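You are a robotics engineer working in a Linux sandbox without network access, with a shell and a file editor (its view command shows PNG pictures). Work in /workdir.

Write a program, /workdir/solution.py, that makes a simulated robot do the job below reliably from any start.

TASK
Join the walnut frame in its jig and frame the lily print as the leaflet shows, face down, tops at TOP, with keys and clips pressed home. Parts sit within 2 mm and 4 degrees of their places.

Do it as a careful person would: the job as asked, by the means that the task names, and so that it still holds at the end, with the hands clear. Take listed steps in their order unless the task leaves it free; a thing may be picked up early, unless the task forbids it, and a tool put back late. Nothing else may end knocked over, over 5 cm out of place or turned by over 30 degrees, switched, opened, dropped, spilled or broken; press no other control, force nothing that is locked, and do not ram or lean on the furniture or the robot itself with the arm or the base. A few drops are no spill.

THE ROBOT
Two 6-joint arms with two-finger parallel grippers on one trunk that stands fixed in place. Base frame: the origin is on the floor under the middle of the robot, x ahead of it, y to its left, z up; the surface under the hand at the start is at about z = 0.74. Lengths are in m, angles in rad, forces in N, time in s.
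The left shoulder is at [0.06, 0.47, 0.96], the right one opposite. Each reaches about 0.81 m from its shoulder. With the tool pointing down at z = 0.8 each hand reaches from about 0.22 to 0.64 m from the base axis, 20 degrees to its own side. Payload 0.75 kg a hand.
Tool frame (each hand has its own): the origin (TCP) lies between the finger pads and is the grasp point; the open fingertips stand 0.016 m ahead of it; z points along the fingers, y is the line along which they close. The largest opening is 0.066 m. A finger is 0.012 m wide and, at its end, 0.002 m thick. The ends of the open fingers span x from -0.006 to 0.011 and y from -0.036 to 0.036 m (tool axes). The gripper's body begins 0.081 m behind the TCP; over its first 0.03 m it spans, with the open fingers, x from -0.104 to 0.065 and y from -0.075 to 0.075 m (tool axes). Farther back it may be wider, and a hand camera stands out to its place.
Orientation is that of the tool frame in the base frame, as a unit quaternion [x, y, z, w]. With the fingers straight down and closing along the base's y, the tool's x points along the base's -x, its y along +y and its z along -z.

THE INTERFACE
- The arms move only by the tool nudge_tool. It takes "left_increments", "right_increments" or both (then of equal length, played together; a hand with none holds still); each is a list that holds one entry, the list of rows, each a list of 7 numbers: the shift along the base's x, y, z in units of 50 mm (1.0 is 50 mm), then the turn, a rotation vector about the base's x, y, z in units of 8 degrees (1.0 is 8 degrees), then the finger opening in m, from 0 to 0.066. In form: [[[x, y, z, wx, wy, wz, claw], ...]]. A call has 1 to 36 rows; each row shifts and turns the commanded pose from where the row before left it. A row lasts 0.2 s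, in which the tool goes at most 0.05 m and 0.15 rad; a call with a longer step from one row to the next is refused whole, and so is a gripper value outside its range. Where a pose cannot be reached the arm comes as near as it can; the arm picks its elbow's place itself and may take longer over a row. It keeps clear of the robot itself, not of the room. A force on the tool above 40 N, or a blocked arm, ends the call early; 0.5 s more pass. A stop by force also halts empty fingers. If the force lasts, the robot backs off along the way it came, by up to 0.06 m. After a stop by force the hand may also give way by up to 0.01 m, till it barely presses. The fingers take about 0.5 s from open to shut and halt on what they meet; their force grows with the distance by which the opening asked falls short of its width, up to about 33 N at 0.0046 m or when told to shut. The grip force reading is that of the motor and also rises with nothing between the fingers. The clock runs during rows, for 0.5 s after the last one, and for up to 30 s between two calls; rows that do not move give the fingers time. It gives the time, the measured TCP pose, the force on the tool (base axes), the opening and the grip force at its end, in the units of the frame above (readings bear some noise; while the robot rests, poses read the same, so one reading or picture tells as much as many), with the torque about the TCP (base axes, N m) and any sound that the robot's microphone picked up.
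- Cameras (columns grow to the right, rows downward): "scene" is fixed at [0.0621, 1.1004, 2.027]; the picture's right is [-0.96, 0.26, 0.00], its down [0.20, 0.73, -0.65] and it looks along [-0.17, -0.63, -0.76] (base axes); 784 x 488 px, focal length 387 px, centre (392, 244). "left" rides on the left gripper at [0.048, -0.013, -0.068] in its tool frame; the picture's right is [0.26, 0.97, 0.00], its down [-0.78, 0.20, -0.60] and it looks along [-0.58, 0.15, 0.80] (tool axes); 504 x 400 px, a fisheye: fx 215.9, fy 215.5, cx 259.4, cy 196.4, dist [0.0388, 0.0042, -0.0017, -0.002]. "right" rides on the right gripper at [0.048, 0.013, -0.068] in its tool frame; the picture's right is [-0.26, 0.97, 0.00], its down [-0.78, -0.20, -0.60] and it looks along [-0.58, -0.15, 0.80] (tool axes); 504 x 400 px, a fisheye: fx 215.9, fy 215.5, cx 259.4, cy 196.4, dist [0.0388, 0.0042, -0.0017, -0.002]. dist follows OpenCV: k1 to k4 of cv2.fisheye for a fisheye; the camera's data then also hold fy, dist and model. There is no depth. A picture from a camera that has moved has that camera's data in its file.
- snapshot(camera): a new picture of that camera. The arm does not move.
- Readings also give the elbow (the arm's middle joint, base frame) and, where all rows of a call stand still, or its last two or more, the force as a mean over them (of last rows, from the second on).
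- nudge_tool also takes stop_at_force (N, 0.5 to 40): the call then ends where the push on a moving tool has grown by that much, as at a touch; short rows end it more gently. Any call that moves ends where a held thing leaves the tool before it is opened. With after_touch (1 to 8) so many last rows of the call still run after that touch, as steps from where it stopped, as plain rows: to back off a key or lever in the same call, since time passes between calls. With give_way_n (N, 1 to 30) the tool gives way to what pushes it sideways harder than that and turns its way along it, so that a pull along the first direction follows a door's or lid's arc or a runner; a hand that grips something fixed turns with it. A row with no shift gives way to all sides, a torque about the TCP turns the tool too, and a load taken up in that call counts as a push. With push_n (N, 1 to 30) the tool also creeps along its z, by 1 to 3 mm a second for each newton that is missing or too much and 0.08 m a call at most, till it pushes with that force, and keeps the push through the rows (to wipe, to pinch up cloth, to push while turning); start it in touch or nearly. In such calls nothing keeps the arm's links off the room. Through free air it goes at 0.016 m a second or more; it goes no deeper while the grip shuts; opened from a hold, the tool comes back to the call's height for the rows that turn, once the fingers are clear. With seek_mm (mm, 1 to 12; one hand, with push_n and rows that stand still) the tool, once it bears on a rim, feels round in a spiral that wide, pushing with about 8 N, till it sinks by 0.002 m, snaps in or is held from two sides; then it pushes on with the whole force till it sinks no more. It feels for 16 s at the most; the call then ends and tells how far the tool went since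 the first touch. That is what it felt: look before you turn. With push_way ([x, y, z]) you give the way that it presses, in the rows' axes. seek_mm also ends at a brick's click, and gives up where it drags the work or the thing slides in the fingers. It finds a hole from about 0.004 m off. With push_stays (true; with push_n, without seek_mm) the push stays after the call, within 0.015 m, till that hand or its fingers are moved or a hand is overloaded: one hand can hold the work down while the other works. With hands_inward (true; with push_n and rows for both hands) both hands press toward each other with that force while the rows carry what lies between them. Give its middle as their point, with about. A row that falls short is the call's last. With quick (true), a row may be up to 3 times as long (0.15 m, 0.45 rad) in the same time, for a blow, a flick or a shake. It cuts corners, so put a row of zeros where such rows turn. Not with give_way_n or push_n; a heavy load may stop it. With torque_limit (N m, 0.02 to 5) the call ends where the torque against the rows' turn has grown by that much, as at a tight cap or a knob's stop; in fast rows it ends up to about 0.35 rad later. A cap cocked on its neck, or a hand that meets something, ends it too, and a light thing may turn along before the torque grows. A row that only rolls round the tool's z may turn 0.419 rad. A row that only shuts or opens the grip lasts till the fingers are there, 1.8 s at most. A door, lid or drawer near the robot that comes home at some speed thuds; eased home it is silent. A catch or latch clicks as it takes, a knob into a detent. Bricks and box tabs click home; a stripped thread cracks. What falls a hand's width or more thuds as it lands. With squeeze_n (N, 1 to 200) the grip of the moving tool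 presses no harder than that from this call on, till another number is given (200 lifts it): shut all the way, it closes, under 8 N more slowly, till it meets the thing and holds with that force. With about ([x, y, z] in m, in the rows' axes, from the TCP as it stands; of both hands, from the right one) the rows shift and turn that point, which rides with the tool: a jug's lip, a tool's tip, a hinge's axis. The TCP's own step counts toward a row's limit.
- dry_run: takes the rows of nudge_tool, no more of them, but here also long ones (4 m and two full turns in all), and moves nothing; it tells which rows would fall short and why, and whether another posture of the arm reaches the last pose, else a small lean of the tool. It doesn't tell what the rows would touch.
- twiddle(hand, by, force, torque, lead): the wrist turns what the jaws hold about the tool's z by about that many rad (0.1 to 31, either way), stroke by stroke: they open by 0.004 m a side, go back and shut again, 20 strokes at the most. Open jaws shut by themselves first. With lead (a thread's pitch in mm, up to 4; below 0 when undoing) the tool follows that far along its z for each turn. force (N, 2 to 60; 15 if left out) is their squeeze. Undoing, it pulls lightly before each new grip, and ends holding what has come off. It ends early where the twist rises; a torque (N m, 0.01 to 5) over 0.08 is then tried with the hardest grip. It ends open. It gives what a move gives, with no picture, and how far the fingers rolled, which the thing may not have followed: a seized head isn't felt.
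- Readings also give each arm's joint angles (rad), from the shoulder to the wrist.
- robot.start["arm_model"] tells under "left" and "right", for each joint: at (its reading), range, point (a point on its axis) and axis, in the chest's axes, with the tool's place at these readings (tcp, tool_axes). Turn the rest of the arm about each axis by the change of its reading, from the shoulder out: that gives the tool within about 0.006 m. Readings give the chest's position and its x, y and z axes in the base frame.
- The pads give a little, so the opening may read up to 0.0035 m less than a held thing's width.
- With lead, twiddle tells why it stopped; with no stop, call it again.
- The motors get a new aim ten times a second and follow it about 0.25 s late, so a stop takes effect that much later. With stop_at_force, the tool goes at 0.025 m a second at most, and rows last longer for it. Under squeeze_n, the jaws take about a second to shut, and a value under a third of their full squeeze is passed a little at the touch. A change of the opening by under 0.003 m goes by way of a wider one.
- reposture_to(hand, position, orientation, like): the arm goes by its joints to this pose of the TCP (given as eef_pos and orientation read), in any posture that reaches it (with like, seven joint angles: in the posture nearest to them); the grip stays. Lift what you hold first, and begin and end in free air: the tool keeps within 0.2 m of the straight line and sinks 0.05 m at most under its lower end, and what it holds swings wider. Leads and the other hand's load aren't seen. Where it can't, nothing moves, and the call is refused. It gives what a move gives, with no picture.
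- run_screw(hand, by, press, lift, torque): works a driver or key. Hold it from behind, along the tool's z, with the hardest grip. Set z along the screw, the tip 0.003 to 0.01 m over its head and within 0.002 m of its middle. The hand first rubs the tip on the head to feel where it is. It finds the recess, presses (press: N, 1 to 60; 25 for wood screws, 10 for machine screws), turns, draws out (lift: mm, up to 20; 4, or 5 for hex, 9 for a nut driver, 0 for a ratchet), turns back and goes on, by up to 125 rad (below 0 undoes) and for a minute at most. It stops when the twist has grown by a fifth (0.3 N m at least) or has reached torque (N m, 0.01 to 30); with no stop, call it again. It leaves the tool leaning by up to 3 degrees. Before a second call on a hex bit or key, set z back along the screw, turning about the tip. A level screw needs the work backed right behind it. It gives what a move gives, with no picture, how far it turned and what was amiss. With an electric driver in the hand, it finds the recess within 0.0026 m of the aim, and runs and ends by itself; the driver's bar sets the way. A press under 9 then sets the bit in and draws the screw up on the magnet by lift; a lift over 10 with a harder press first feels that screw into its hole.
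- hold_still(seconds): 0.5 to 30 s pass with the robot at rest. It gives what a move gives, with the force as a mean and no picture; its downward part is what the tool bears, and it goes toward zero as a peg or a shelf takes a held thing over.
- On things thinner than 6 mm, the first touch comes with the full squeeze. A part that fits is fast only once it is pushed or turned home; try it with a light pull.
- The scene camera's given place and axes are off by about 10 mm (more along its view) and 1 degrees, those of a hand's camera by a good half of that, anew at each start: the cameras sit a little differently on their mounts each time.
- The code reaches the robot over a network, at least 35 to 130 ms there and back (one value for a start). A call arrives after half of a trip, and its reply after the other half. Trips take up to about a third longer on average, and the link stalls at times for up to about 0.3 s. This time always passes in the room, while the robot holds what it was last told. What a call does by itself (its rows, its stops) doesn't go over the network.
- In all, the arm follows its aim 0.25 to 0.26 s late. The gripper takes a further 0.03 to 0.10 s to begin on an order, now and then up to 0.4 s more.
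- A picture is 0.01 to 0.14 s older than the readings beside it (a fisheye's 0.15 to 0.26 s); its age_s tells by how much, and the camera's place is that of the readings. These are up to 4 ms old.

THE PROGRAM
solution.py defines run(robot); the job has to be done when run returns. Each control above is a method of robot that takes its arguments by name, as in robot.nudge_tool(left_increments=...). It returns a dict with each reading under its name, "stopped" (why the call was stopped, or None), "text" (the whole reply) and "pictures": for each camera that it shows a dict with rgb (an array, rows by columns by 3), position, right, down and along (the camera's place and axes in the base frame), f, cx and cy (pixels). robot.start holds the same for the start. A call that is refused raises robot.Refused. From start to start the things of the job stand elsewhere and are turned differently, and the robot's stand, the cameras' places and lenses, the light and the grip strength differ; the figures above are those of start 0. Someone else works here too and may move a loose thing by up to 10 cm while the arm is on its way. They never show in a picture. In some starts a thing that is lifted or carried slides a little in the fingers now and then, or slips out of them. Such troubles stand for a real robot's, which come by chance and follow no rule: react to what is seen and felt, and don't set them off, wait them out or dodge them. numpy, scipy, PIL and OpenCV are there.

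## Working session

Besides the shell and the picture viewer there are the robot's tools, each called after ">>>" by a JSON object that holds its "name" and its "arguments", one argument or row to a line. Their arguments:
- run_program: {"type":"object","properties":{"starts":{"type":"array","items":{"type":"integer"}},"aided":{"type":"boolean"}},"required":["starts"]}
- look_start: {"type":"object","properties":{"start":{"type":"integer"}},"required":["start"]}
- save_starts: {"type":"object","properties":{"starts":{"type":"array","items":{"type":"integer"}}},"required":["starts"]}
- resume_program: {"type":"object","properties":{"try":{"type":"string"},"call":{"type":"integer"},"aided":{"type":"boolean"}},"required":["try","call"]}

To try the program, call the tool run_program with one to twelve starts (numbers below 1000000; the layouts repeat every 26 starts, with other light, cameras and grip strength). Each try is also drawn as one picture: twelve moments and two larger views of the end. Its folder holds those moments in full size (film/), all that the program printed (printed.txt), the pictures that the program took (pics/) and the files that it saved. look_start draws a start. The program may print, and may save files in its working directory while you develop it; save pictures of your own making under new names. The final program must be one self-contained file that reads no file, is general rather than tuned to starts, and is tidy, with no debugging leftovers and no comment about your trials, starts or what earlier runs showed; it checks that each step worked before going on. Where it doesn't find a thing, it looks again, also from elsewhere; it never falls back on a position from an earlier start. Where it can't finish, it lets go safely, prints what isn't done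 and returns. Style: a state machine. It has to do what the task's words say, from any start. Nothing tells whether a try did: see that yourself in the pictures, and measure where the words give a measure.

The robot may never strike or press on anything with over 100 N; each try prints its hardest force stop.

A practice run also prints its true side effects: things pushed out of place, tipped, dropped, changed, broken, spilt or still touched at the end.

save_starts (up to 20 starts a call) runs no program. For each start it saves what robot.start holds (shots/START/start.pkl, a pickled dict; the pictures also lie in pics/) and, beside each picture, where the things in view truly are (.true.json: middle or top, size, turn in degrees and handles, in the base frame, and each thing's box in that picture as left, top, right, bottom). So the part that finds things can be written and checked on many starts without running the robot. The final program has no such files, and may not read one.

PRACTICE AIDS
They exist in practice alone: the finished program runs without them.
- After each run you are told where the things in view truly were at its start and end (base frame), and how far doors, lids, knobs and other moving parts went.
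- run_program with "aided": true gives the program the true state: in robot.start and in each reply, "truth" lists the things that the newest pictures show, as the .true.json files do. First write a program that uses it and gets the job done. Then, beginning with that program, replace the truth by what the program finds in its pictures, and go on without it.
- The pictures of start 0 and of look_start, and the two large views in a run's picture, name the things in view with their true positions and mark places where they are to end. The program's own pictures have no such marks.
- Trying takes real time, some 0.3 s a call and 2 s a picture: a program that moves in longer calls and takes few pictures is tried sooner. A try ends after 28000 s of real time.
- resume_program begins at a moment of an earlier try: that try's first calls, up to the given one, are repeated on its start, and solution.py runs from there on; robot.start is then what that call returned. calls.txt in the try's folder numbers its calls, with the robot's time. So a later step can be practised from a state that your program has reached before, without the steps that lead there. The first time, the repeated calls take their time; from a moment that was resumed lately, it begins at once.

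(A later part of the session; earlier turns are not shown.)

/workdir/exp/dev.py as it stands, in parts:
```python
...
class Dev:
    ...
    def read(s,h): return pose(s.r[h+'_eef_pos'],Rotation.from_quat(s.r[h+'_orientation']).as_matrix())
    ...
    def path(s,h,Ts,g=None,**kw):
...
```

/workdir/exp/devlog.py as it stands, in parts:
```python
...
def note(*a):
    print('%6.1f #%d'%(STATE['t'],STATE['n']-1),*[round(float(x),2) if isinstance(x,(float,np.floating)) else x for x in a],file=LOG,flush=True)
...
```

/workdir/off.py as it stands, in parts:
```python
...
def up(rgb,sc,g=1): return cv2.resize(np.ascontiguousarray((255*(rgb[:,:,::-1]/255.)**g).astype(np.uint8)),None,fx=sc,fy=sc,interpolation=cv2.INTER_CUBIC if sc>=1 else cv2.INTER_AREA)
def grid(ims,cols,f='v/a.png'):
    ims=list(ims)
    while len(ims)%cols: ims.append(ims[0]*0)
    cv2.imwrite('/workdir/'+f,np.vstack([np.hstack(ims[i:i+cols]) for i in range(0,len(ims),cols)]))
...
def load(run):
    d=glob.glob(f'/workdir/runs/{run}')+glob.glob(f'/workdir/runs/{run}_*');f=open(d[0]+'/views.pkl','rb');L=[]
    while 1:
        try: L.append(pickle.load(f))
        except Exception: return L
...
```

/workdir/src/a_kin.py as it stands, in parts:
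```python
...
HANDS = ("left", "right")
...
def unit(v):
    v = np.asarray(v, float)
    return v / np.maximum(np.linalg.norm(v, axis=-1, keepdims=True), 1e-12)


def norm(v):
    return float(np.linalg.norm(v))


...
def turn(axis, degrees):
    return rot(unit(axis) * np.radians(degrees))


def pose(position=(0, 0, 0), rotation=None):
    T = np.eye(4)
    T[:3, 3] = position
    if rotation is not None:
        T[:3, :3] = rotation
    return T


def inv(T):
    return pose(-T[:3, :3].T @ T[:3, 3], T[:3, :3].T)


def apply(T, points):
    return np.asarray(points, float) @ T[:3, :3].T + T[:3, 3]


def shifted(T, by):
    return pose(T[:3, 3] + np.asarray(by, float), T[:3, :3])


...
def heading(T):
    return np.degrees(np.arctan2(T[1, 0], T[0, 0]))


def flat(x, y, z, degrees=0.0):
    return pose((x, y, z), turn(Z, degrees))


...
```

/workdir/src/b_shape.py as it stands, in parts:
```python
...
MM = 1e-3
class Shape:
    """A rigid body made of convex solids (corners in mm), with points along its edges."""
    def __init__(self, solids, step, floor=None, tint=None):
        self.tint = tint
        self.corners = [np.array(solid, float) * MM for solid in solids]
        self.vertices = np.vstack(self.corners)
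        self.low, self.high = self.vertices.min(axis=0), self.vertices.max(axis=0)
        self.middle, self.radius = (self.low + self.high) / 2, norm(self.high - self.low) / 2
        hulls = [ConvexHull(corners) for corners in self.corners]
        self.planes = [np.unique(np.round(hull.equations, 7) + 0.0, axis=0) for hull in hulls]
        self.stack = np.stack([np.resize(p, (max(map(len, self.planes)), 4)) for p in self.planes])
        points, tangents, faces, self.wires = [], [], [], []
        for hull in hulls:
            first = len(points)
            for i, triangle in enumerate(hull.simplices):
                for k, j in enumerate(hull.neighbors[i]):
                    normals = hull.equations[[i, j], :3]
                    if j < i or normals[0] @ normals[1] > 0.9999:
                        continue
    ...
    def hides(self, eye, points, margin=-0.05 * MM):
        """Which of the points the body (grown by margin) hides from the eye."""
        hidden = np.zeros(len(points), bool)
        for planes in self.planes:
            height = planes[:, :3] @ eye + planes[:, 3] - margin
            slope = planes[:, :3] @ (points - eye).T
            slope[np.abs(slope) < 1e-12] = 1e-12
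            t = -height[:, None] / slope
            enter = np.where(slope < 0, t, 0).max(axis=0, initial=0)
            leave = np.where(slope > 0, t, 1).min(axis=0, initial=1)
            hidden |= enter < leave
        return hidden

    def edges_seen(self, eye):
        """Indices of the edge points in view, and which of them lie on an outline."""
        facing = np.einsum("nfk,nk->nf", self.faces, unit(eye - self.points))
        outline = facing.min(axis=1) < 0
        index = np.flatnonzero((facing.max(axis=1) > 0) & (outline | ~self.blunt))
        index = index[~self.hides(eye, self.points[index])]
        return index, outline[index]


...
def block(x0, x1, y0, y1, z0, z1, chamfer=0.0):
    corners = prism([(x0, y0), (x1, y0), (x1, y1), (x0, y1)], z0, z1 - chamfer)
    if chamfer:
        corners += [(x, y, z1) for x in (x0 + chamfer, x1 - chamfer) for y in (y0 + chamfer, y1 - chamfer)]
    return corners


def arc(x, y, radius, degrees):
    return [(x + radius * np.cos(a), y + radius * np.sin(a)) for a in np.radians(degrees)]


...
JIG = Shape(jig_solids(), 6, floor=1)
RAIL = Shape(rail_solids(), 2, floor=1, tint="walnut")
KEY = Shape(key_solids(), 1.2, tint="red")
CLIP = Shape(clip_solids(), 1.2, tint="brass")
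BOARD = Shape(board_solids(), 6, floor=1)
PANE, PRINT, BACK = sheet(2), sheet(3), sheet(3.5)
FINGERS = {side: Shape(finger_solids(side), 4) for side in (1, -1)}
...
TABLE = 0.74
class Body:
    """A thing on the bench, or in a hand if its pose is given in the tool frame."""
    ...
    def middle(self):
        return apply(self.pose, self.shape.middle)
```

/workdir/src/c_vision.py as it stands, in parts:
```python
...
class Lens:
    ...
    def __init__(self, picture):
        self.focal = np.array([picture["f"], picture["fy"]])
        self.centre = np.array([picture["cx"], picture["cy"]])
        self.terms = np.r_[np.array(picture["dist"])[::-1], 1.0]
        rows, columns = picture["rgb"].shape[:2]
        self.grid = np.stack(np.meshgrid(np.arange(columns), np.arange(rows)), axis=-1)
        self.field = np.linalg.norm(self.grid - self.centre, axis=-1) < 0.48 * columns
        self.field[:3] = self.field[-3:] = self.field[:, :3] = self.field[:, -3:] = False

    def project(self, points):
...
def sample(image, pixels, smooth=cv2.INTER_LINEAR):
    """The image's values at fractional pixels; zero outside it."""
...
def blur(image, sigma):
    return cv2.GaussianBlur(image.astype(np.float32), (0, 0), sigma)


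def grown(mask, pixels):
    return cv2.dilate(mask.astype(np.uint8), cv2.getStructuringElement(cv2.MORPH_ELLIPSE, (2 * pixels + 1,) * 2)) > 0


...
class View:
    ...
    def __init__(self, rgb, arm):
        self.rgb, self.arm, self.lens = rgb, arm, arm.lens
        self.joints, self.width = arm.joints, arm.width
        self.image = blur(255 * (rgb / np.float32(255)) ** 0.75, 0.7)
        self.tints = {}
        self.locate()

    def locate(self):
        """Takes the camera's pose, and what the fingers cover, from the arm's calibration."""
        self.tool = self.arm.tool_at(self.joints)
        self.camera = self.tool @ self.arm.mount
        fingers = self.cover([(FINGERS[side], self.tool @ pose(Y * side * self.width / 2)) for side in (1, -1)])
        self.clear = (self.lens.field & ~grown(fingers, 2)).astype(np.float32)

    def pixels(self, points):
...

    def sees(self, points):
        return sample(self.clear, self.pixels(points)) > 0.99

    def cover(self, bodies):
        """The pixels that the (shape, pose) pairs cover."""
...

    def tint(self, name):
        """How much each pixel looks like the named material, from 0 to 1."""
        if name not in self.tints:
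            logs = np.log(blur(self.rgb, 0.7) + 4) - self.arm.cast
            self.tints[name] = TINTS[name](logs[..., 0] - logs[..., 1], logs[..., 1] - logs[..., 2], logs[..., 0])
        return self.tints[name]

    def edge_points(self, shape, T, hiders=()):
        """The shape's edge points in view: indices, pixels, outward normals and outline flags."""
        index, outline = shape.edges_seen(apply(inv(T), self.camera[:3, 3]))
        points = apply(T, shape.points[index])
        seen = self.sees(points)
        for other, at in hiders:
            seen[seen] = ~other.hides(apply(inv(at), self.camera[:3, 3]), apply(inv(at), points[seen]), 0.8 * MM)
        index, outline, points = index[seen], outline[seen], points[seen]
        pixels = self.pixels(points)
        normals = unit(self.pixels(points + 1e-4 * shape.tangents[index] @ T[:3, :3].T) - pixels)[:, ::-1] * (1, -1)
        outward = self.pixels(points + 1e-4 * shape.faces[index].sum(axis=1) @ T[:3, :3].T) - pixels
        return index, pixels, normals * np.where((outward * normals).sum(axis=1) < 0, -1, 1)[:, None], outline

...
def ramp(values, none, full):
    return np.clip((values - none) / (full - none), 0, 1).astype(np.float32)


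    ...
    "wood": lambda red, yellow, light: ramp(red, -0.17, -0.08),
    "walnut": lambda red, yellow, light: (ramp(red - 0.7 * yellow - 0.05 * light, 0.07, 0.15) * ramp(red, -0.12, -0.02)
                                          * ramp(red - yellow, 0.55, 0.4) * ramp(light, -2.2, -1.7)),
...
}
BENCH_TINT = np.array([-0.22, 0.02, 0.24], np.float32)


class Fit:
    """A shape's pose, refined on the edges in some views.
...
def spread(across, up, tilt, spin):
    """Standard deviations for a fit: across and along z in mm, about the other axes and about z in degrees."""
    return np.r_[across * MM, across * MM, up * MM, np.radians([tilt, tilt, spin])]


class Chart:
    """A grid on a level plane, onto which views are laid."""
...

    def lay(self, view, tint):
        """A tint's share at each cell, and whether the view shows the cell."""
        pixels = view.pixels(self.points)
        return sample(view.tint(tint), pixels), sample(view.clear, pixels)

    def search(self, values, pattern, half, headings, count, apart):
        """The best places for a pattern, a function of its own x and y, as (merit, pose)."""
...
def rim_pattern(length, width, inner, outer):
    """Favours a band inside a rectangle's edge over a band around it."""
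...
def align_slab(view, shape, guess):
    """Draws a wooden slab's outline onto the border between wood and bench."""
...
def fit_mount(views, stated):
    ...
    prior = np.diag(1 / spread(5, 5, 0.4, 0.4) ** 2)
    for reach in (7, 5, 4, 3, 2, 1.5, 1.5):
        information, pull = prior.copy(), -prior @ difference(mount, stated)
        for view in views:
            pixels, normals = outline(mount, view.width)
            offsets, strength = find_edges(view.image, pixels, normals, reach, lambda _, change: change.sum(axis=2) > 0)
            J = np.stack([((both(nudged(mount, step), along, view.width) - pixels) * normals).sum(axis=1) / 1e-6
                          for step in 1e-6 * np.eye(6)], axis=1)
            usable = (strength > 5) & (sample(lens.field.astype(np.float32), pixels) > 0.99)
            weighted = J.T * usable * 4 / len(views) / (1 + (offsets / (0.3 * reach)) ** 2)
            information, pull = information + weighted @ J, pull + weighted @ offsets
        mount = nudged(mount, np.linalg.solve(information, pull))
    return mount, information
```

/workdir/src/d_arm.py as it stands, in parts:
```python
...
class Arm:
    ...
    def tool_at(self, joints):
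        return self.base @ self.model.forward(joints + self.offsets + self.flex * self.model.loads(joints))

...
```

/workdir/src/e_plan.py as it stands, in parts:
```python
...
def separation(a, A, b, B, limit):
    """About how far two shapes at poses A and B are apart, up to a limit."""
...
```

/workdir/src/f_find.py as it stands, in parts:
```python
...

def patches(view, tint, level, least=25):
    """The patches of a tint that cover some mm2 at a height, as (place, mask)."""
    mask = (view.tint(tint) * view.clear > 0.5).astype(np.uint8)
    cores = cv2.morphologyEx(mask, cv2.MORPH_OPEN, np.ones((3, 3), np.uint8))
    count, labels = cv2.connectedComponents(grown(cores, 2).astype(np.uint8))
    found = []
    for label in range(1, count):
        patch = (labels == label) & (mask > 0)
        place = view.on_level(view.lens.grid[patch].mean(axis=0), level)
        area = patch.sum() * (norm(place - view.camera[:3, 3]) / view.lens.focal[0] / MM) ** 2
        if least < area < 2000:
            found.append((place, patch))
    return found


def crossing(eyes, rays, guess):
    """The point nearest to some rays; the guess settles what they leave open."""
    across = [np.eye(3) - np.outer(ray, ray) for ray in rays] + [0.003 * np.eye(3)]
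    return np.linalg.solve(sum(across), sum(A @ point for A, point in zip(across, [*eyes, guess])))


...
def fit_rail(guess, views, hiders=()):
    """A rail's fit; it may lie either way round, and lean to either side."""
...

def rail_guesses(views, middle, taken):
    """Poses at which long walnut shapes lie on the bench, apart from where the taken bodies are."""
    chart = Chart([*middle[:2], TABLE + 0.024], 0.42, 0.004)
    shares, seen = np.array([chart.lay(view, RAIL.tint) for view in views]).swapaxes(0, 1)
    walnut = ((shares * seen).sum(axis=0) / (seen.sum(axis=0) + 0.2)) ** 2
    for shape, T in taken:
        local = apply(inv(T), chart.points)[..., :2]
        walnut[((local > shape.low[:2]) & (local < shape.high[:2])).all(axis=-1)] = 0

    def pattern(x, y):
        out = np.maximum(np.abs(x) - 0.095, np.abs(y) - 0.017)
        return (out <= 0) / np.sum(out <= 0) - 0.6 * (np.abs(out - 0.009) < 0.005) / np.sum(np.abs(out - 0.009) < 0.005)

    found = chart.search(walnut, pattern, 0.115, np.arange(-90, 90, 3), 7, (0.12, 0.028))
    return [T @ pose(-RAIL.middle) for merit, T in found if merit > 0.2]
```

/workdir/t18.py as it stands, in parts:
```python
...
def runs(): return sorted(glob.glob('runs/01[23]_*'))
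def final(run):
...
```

View /workdir/v/a.png

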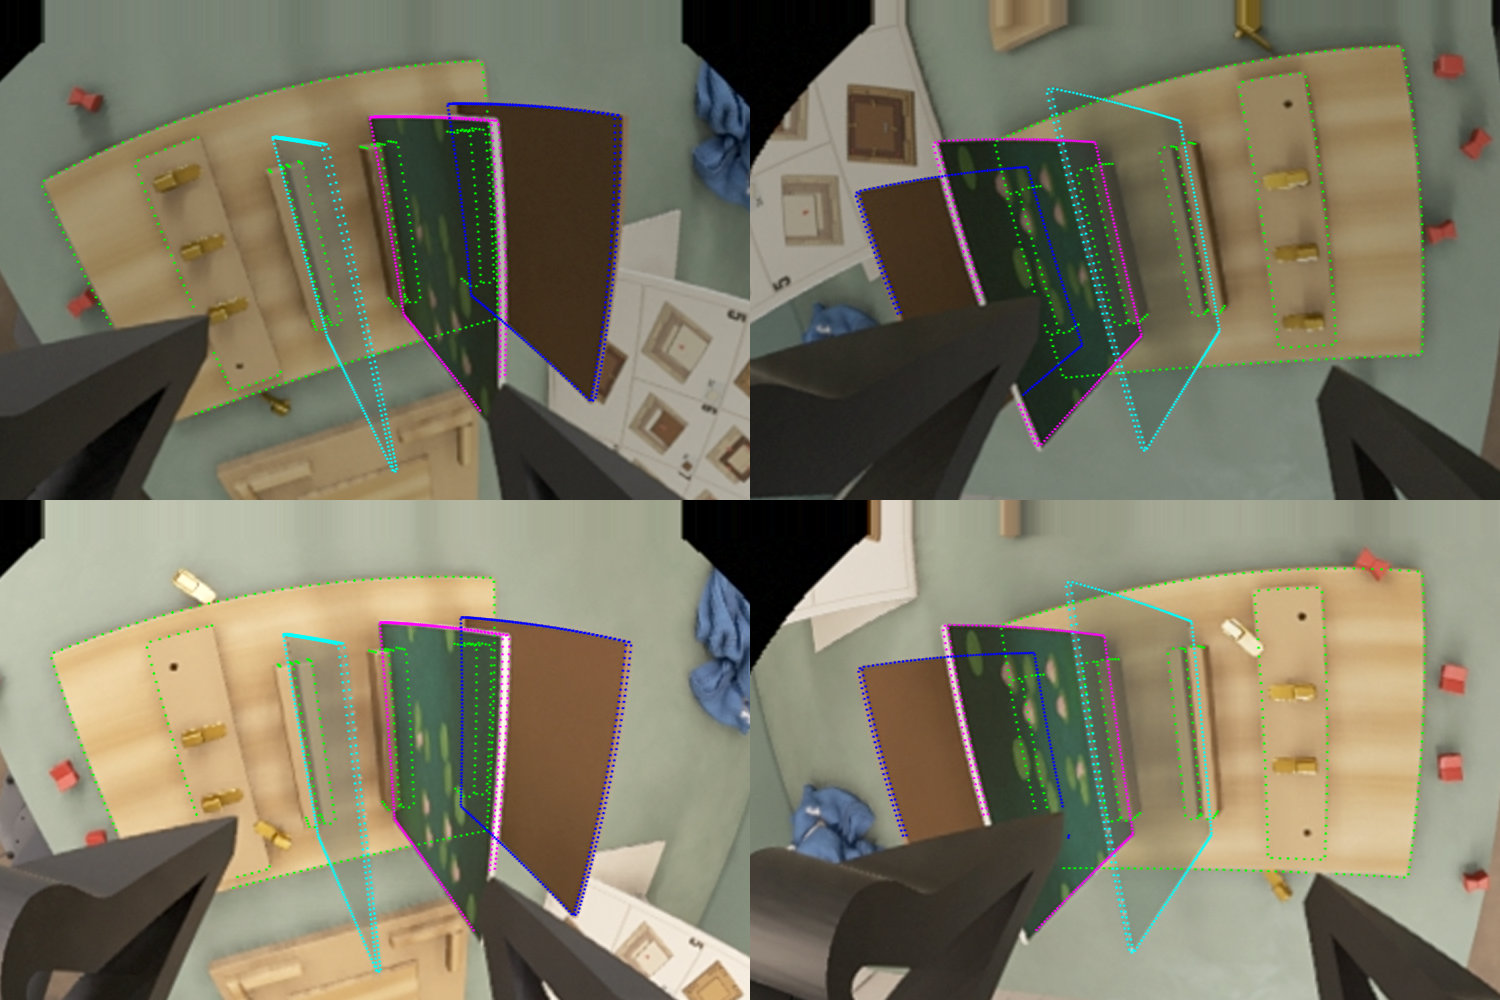

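```bash
cd /workdir && python3 - <<'E'
s=open('/workdir/src/c_vision.py').read()
s=s.replace('''        fingers = self.cover([(FINGERS[side], self.tool @ pose(Y * side * self.width / 2)) for side in (1, -1)])
        self.clear = (self.lens.field & ~grown(fingers, 2)).astype(np.float32)
''','''        self.fingers = [(FINGERS[side], self.tool @ pose(Y * side * self.width / 2)) for side in (1, -1)]
        self.clear = self.lens.field * ~grown(self.cover(self.fingers), 2)
''')
s=s.replace('''        self.field = np.linalg.norm(self.grid - self.centre, axis=-1) < 0.48 * columns
        self.field[:3] = self.field[-3:] = self.field[:, :3] = self.field[:, -3:] = False
''','''        self.field = (np.linalg.norm(self.grid - self.centre, axis=-1) < 0.48 * columns).astype(np.float32)
        self.field[:3] = self.field[-3:] = self.field[:, :3] = self.field[:, -3:] = 0
''')
s=s.replace('lens.field.astype(np.float32)','lens.field')
s=s.replace('''    def sees(self, points):
        return sample(self.clear, self.pixels(points)) > 0.99
''','''    def sees(self, points, hiders=()):
        seen = sample(self.lens.field, self.pixels(points)) > 0.99
        for other, at in [*self.fingers, *hiders]:
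            seen[seen] = ~other.hides(apply(inv(at), self.camera[:3, 3]), apply(inv(at), points[seen]), 0.8 * MM)
        return seen
''')
s=s.replace('''        seen = self.sees(points)
        for other, at in hiders:
            seen[seen] = ~other.hides(apply(inv(at), self.camera[:3, 3]), apply(inv(at), points[seen]), 0.8 * MM)
''','''        seen = self.sees(points, hiders)
''')
s=s.replace('''        self.tints = {}
        self.locate()''','''        self.logs = np.log(blur(rgb, 0.7) + 4)
        self.locate()''')
s=s.replace('''        self.tool = self.arm.tool_at(self.joints)
''','''        self.tool, self.tints = self.arm.tool_at(self.joints), {}
''')
s=s.replace("logs = np.log(blur(self.rgb, 0.7) + 4) - self.arm.cast","logs = self.logs - self.arm.cast")
s=s.replace('BENCH_TINT = np.array([-0.22, 0.02, 0.24], np.float32)\n','')
s=s.replace('''    "walnut":''','''    "bench": lambda red, yellow, light: ramp(red, -0.08, -0.17) * ramp(light, -1.3, -0.9),
    "walnut":''')
s=s.replace('''    def lay(self, view, tint):
        """A tint's share at each cell, and whether the view shows the cell."""
        pixels = view.pixels(self.points)
        return sample(view.tint(tint), pixels), sample(view.clear, pixels)
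''','''    def lay(self, views, tint):
        """From -1 where the views agree that a cell lacks the tint, to 1 where they agree that it has it."""
        total, weight = 0, 0.2
        for view in views:
            pixels = view.pixels(self.points)
            seen = sample(view.clear, pixels)
            total, weight = total + (2 * sample(view.tint(tint), pixels) - 1) * seen, weight + seen
        return total / weight

    def under(self, bodies):
        """The cells that lie within the bodies' bounds."""
        covered = np.zeros(self.points.shape[:2], bool)
        for shape, T in bodies:
            local = apply(inv(T), self.points)[..., :2]
            covered |= ((local > shape.low[:2]) & (local < shape.high[:2])).all(axis=-1)
        return covered
''')
open('/workdir/src/c_vision.py','w').write(s)

s=open('/workdir/src/b_shape.py').read()
a=s.index('        hidden = np.zeros(len(points), bool)');b=s.index('    def edges_seen')
s=s[:a]+'''        height = (self.stack[..., :3] @ eye + self.stack[..., 3] - margin)[..., None]
        slope = self.stack[..., :3] @ (points - eye).T
        t = -height / np.where(np.abs(slope) < 1e-12, 1e-12, slope)
        enter = np.where(slope <= -1e-12, t, 0).max(axis=1, initial=0)
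        leave = np.where(slope > -1e-12, t, 1).min(axis=1, initial=1)
        return (enter < leave).any(axis=0)

'''+s[b:]
s=s.replace('''        self.planes = [np.unique(np.round(hull.equations, 7) + 0.0, axis=0) for hull in hulls]
        self.stack = np.stack([np.resize(p, (max(map(len, self.planes)), 4)) for p in self.planes])''','''        planes = [np.unique(np.round(hull.equations, 7) + 0.0, axis=0) for hull in hulls]
        self.stack = np.stack([np.resize(p, (max(map(len, planes)), 4)) for p in planes])''')
s=s.replace('PANE, PRINT','TRAY = Shape([block(-130, 130, -120, 120, 0, 11, 0.5)], 6, floor=1)\nPANE, PRINT')
open('/workdir/src/b_shape.py','w').write(s)

s=open('/workdir/src/f_find.py').read()
a=s.index('def rail_guesses')
s=s[:a]+'''def find_rails(views, middle, taken):
    """The rails that lie on the bench around a point, apart from where the taken bodies are."""
    chart = Chart([*middle[:2], TABLE + 0.024], 0.42, 0.004)
    walnut = np.maximum(chart.lay(views, RAIL.tint), 0) * ~chart.under(taken)

    def pattern(x, y):
        out = np.maximum(np.abs(x) - 0.095, np.abs(y) - 0.017)
        inside, around = out <= 0, np.abs(out - 0.009) < 0.005
        return inside / inside.sum() - 0.6 * around / around.sum()

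    fits = [fit_rail(T @ pose(-RAIL.middle), views)
            for merit, T in chart.search(walnut, pattern, 0.115, np.arange(-90, 90, 3), 7, (0.12, 0.028)) if merit > 0.15]
    rails = []
    for fit in sorted(fits, key=lambda fit: -fit.score):
        rail = Body(RAIL, fit.pose)
        if fit.score > 0.45 and all(separation(*rail, *other, MM) > -4 * MM for other in rails):
            rails.append(rail)
    return rails


def find_jig(view, middle):
    """The jig's fit in one view; the camera's colour cast is taken from it."""
    chart = Chart([*middle[:2], TABLE + 0.016], 0.5, 0.007)
    around = chart.points[25:-25, 25:-25].reshape(-1, 3)
    view.set_cast(np.median(sample(view.logs, view.pixels(around[view.sees(around)])), axis=0) + (0.125, 0, 0))
    fits = []
    for _, T in chart.search(chart.lay([view], "wood"), rim_pattern(0.27, 0.27, 0.03, 0.02), 0.23,
                             np.arange(-45, 45, 5), 3, 0.08):
        T = shifted(T, -0.016 * Z)
        view.set_cast(view.colour(JIG, T))
        fits.append(refit(JIG, align_slab(view, JIG, T), [view], spread(20, 20, 5, 5), good=0.62))
    fit = max(fits, key=lambda fit: fit.score * min(fit.count / 300, 1))
    view.set_cast(view.colour(JIG, fit.pose))
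    return fit


def top_side(views, jig):
    """The jig's pose turned so that its -x side is the one with the red word TOP."""
    label = np.array(list(product(np.arange(-130, -112), np.arange(-25, 26), [16.4]))) * MM

    def redness(T):
        points = apply(T, label)
        logs = np.vstack([sample(view.logs, view.pixels(points[view.sees(points, [(JIG, T)])])) for view in views])
        return np.percentile(logs @ (1, -1.7, 0.7), 80)

    return max((jig @ flat(0, 0, 0, degrees) for degrees in (0, 90, 180, 270)), key=redness)


def bench_edge(views, jig):
    """The x at which the bench ends between the jig and the robot."""
    chart = Chart(jig[:3, 3], 0.36, 0.003)
    rows = chart.points[:, 0, 0] < jig[0, 3] - 0.15
    strip = chart.lay(views, "bench")[rows][:, np.abs(chart.points[0, :, 1] - jig[1, 3]) < 0.15]
    return chart.points[np.cumsum(strip.mean(axis=1) - 0.1).argmin(), 0, 0]


def find_board(shape, views, middle, taken, hiders=()):
    """The fit of a pale board around a point; hiders are given in the board's frame."""
    chart = Chart([*middle[:2], TABLE + 0.011], 0.42, 0.007)
    wood = np.where(chart.under(taken), -0.5, chart.lay(views, "wood"))
    found = chart.search(wood, rim_pattern(*(shape.high - shape.low)[:2], 0.03, 0.02), 0.23, np.arange(-45, 45, 5), 2, 0.03)
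    return max((refit(shape, T, views, spread(20, 5, 2, 5), [(other, T @ at) for other, at in hiders])
                for T in (shifted(T, -0.011 * Z) for _, T in found)), key=lambda fit: fit.score)


def find_spots(shape, views, allowed):
    """Rough places of the keys or clips that the views show, the surest first."""
    level = TABLE + 0.02
    sights = [(view, place) for view in views for place, _ in patches(view, shape.tint, level, 50) if allowed(place)]
    eyes = np.array([view.camera[:3, 3] for view, _ in sights]).reshape(-1, 3)
    rays = unit(np.array([place for _, place in sights]).reshape(-1, 3) - eyes)
    unused, spots = np.ones(len(sights), bool), []
    points = np.array([eye + ray * (TABLE + height - eye[2]) / ray[2]
                       for eye, ray in zip(eyes, rays) for height in np.arange(0.005, 0.055, 0.005)])
    while unused.any():
        misses = np.linalg.norm(np.cross(points[:, None] - eyes, rays), axis=2)
        votes = np.maximum(1 - (misses / 0.012) ** 2, 0) * unused
        best = votes.sum(axis=1).argmax()
        agreeing = votes[best] > 0
        if agreeing.sum() >= 2:
            spots.append(crossing(eyes[agreeing], rays[agreeing], points[best]))
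        unused &= ~agreeing
    return spots
'''
s=s.replace('''def patches(view''','''def refit(shape, guess, views, freedom, hiders=(), good=0.5, **options):
    """A fit that is begun anew from beside the guess for as long as it is poor."""
    best = None
    for x, y in [(0, 0)] + arc(0, 0, 5 * MM, range(0, 360, 60)) + arc(0, 0, 10 * MM, range(15, 360, 45)):
        fit = Fit(shape, shifted(guess, (x, y, 0)), views, freedom, (7, 5, 4, 3, 2, 1.5, 1.5), hiders, shape.tint, **options)
        best = fit if best is None or fit.score > best.score else best
        if best.score > good:
            break
    return best


def patches(view''')
open('/workdir/src/f_find.py','w').write(s)
s=open('/workdir/src/c_vision.py').read()
s=s.replace('''    def tint(self, name):''','''    def colour(self, shape, T):
        shown = self.cover([(shape, T)]) & (self.clear > 0)
        return np.median(self.logs[shown], axis=0) if shown.any() else self.arm.cast

    def set_cast(self, cast):
        self.arm.cast, self.tints = np.float32(cast), {}

    def tint(self, name):''')
open('/workdir/src/c_vision.py','w').write(s)
E
cat > t25.py <<'E'
from t18 import *
for run in runs():
    o=[]
    for e in load(os.path.basename(run)):
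        if e['tag']=='first':
            v=view(e);f=find_jig(v,np.array([.5,0,0]));o.append((round(f.score,2),f.count))
    L,TR,J=final(run);VV={(h,t):[view(e) for e in L if e['hand']==h and e['tag']==t] for h in HANDS for t in('cal','survey')}
    for h in HANDS:
        if VV[h,'cal']: o+=[round(heading(top_side(VV[h,'cal'],J))),round((J[0,3]-bench_edge(VV[h,'cal'],J))*1e3)]
    taken=[(JIG,J),(Shape([block(-900,-215,-900,900,0,1)],900),J),(Shape([block(225,900,-900,900,0,1)],900),J),(Shape([block(-900,900,-900,-600,0,1)],900),J)]
    V=VV['right','survey']
    if V:
        f=find_board(TRAY,V,J[:3,3]+[0,-.3,0],taken);t=[t for t in TR if 'moulding' in t['name']][0]
        o+=[round(f.score,2),((f.pose[:2,3]-t['centre'][:2])*1e3).round(),round(heading(f.pose)-t['yaw']-90),len(find_rails(V,J[:3,3]+[0,-.3,0],taken))]
    note(run,*o)
    for S,n in((KEY,'key'),(CLIP,'clip')):
        sp=find_spots(S,VV['left','survey'],lambda p:-.22<p[0]-J[0,3]<.22 and abs(p[1]-J[1,3])<.6)
        note('     ',n,[round(1e3*min(norm(p-t['centre']) for t in TR if n in t['name'])) for p in sp],[(p-J[:3,3]).round(3) for p in sp[4:]])
E
python3 t25.py
```

```text
Traceback (most recent call last):
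  File "/workdir/t25.py", line 9, in <module>
    if VV[h,'cal']: o+=[round(heading(top_side(VV[h,'cal'],J))),round((J[0,3]-bench_edge(VV[h,'cal'],J))*1e3)]
                                      ~~~~~~~~^^^^^^^^^^^^^^^
  File "/workdir/src/f_find.py", line 147, in top_side
    return max((jig @ flat(0, 0, 0, degrees) for degrees in (0, 90, 180, 270)), key=redness)
  File "/workdir/src/f_find.py", line 145, in redness
    return np.percentile(logs @ (1, -1.7, 0.7), 80)
           ~~~~~~~~~~~~~^^^^^^^^^^^^^^^^^^^^^^^^^^^
IndexError: index -1 is out of bounds for axis 0 with size 0
```

```bash
cd /workdir && sed -i 's/np.arange(-25, 26), \[16.4\]/np.arange(-25, 26), [17.4]/' src/f_find.py && python3 t25.py && cat > t26.py <<'E'
from t18 import *
ims=[]
for run in runs()[:3]:
    L,TR,J=final(run);V=[view(e) for e in L if e['hand']=='right' and e['tag']=='cal']
    c=Chart(J[:3,3]+Z*.0164,.15,.0008);v=V[3];ims.append(up(sample(v.rgb,v.pixels(c.points)),1))
grid(ims,3)
E
python3 t26.py
```

```text
runs/012_start1 (0.75, 225) (0.75, 269) 0 222 0 222 0.75 [-3. -0.] 0 4
      key [4, 4, 4, 4] []
      clip [3, 6, 5, 6] []
runs/012_start3 (0.72, 271) (0.72, 325) 0 222 0 222 0.79 [-2. -1.] 0 4
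      key [2, 2, 2, 2] []
      clip [0, 7, 2, 3] []
runs/013_start11 (0.73, 263) (0.68, 348) 0 222 0 222 0.94 [-3. -2.] 0 4
      key [3, 2, 2, 2] []
      clip [0, 1, 1, 4] []
runs/013_start13 (0.71, 256) (0.78, 332) 0 222 0 222 0.72 [-1. -1.] 0 4
      key [4, 4, 4, 4] []
      clip [4, 4, 6, 2] []
runs/013_start18 (0.72, 257) 0 222
      key [3, 3, 5, 3] []
      clip [3, 4, 7, 4] []
runs/013_start2 (0.7, 231) (0.73, 272) 0 222 0 222 0.77 [-1. -0.] 1 4
      key [3, 4, 3, 2] []
      clip [2, 4, 3, 3] []
runs/013_start24 (0.61, 225) (0.53, 296) 0 222 0 222 0.83 [-1. -2.] 0 4
      key [3, 3, 3, 3] []
      clip [4, 4, 6, 3] []
runs/013_start6 (0.71, 253) (0.75, 317) 0 222 0 222 0.83 [-0. -0.] 0 4
      key [2, 2, 3, 1] []
      clip [1, 4, 3, 3] []
runs/013_start8 (0.64, 232) (0.69, 290) 0 222 0 222 0.79 [-1. -0.] 0 4
      key [3, 5, 3, 6] []
      clip [3, 4, 2, 3] []
runs/013_start9 (0.7, 249) (0.81, 336) 0 222 0 222 0.88 [-2. -1.] 0 4
      key [3, 3, 4, 4] []
      clip [5, 9, 4, 10] []
```

View /workdir/v/a.png

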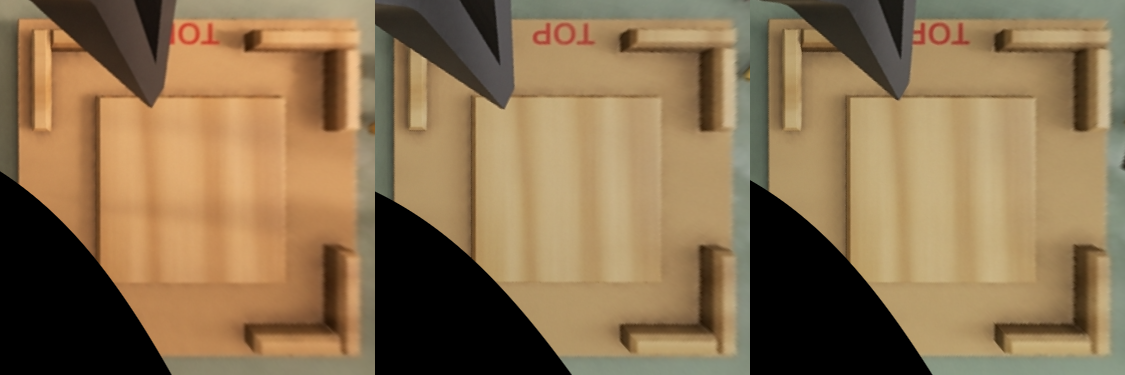

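```bash
cd /workdir && cat > t27.py <<'E'
from t18 import *
D=[]
for run in runs():
    L,TR,J=final(run);V=[e for e in L if e['tag']=='cal'];D+=[[[view(e)],J] for e in V[1:5:1][::2]+V[8:12][1::2]]
def mk(p):
    S=[block(-135,135,-135,135,0,p['b'],p['bc']),block(-p['p'],p['p'],-p['p'],p['p'],p['b'],p['pt'],p['pc'])]
    for q in range(4):
        for f in (block(p['i'],p['o'],-p['e1'],-p['s'],p['b'],p['t'],p['fc']),block(p['i'],p['o'],p['s'],p['e2'],p['b'],p['t'],p['fc'])):
            S.append(np.array(f)@turn(Z,90*q).T)
    return S
p=dict(b=16.4,bc=.7,p=71,pt=23.7,pc=.6,i=109.3,o=120.3,e1=120.3,e2=115,s=45.9,t=30,fc=1)
def ev(p,keep=False):
    S=Shape(mk(p),6,floor=1);fs=[Fit(S,T,V,spread(4,4,2,2),(2,1.5) if not keep else (3,2,1.5,1.5)) for V,T in D]
    if keep:
        for d,f in zip(D,fs): d[1]=f.pose
    return np.mean([f.score for f in fs])
print(len(D),ev(p,True))
for st in(.6,.3,.2):
    for k in p:
        c=[p[k]+i*st*(4 if k=='e2' else 1) for i in(-2,-1,0,1,2)];c=[x for x in c if x>.05]
        s=[ev({**p,k:x}) for x in c];p[k]=round(c[int(np.argmax(s))],2);b=ev(p,True)
    print(p,round(b,3),flush=True)
E
OMP_NUM_THREADS=1 python3 t27.py; cat > t28.py <<'E'
from t18 import *
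L,TR,J=final(runs()[-1]);V=[view(e) for e in L if e['hand']=='right' and e['tag']=='cal']
grid([up(V[2].rgb[:300],1.5),up(V[1].rgb[:300],1.5)],2)
E
python3 t28.py
```

```text
35 0.7377117563793338
{'b': 16.4, 'bc': 0.7, 'p': 71.0, 'pt': 23.7, 'pc': 0.6, 'i': 109.3, 'o': 120.3, 'e1': 120.3, 'e2': 119.8, 's': 47.1, 't': 30.0, 'fc': 1.0} 0.743
{'b': 16.4, 'bc': 0.7, 'p': 71.0, 'pt': 23.7, 'pc': 0.6, 'i': 109.0, 'o': 120.3, 'e1': 120.3, 'e2': 119.8, 's': 46.8, 't': 30.0, 'fc': 0.7} 0.744
{'b': 16.6, 'bc': 0.9, 'p': 71.0, 'pt': 23.7, 'pc': 0.6, 'i': 109.0, 'o': 120.3, 'e1': 120.3, 'e2': 119.8, 's': 46.8, 't': 29.8, 'fc': 0.5} 0.746
```

View /workdir/v/a.png

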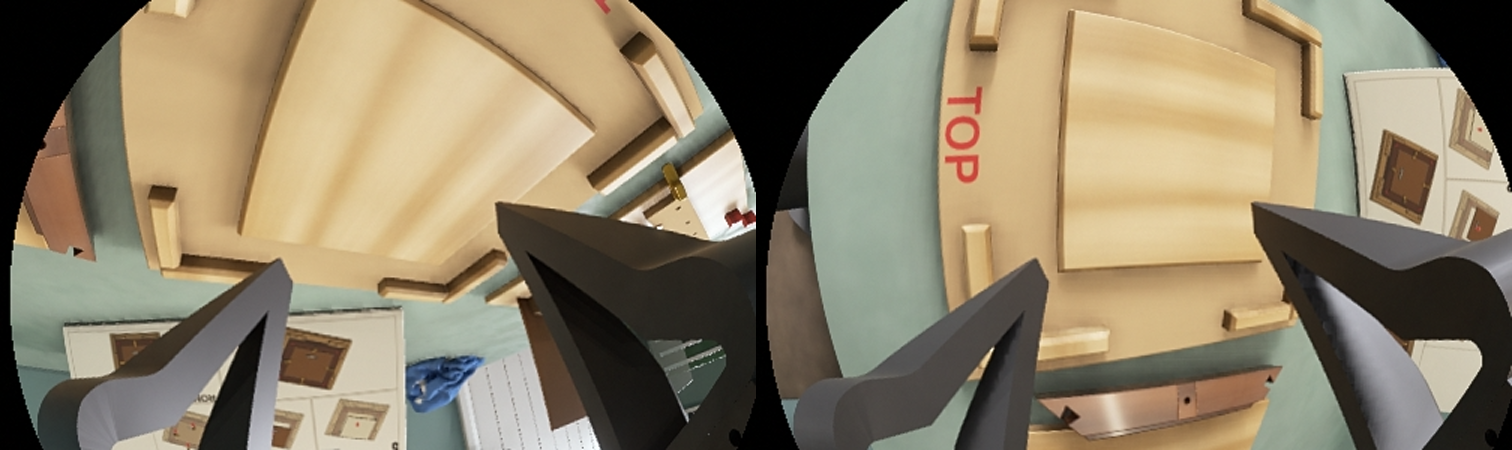

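```bash
cd /workdir && sed -i 's/^p=dict(b=16.4.*/p=dict(b=16.4,bc=.7,p=71,pt=23.7,pc=.6,i=108.6,o=120.8,e1=120.8,e2=120.8,s=45.5,t=30,fc=2.6)/' t27.py && OMP_NUM_THREADS=1 python3 t27.py; cat > t28.py <<'E'
from t18 import *
L,TR,J=final(runs()[-1]);V=[view(e) for e in L if e['hand']=='right' and e['tag']=='cal']
grid([up(V[2].rgb[110:200,80:200],4),up(V[1].rgb[140:230,120:240],4),up(V[1].rgb[225:315,180:300],4)],3)
E
python3 t28.py
```

```text
35 0.6842353451857723
{'b': 15.8, 'bc': 0.7, 'p': 70.4, 'pt': 23.7, 'pc': 0.6, 'i': 109.2, 'o': 120.8, 'e1': 120.8, 'e2': 120.8, 's': 46.1, 't': 30.0, 'fc': 2.6} 0.722
{'b': 15.8, 'bc': 0.7, 'p': 70.4, 'pt': 23.4, 'pc': 0.6, 'i': 109.2, 'o': 120.8, 'e1': 120.8, 'e2': 120.8, 's': 46.4, 't': 30.0, 'fc': 2.6} 0.723
{'b': 15.6, 'bc': 0.7, 'p': 70.6, 'pt': 23.2, 'pc': 0.4, 'i': 109.2, 'o': 120.8, 'e1': 120.8, 'e2': 120.8, 's': 46.6, 't': 30.0, 'fc': 2.6} 0.724
```

View /workdir/v/a.png

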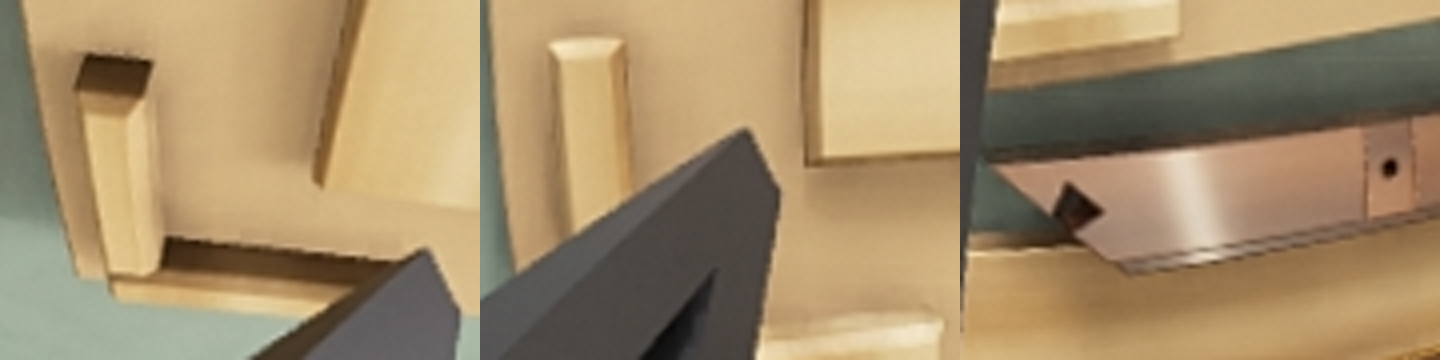

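```bash
cd /workdir && python3 - <<'E'
s=open('t27.py').read()
s=s.replace("def mk(p):","""def fen(x0,x1,y0,y1,z0,z1,c,h): return block(x0,x1,y0,y1,z0,z1-h)+[(x,y,z1) for x in(x0+c,x1-c) for y in(y0+c,y1-c)]
def mk(p):""").replace("in (block(p['i']","in (fen(p['i']").replace("),block(p['i']","),fen(p['i']").replace("p['fc'])","p['fc'],p['fh'])")
import re
s=re.sub(r'\np=dict\(b=.*','\np=dict(fh=4,fc=2.5,b=16,bc=.7,p=70.5,pt=23.5,pc=.5,i=108.7,o=120.8,e1=120.8,e2=120.8,s=46.5,t=30)',s)
open('t27.py','w').write(s)
E
OMP_NUM_THREADS=1 python3 t27.py
```

```text
35 0.5696251881727115
{'fh': 2.8, 'fc': 2.5, 'b': 16.0, 'bc': 1.3, 'p': 70.5, 'pt': 23.5, 'pc': 0.5, 'i': 108.7, 'o': 120.8, 'e1': 120.8, 'e2': 120.8, 's': 47.1, 't': 30.0} 0.728
{'fh': 3.1, 'fc': 2.5, 'b': 16.0, 'bc': 1.3, 'p': 70.5, 'pt': 23.2, 'pc': 0.5, 'i': 108.7, 'o': 120.8, 'e1': 120.8, 'e2': 120.8, 's': 46.5, 't': 29.7} 0.73
{'fh': 3.1, 'fc': 2.3, 'b': 15.8, 'bc': 1.3, 'p': 70.5, 'pt': 23.2, 'pc': 0.5, 'i': 108.9, 'o': 120.8, 'e1': 120.8, 'e2': 120.8, 's': 46.9, 't': 29.7} 0.734
```

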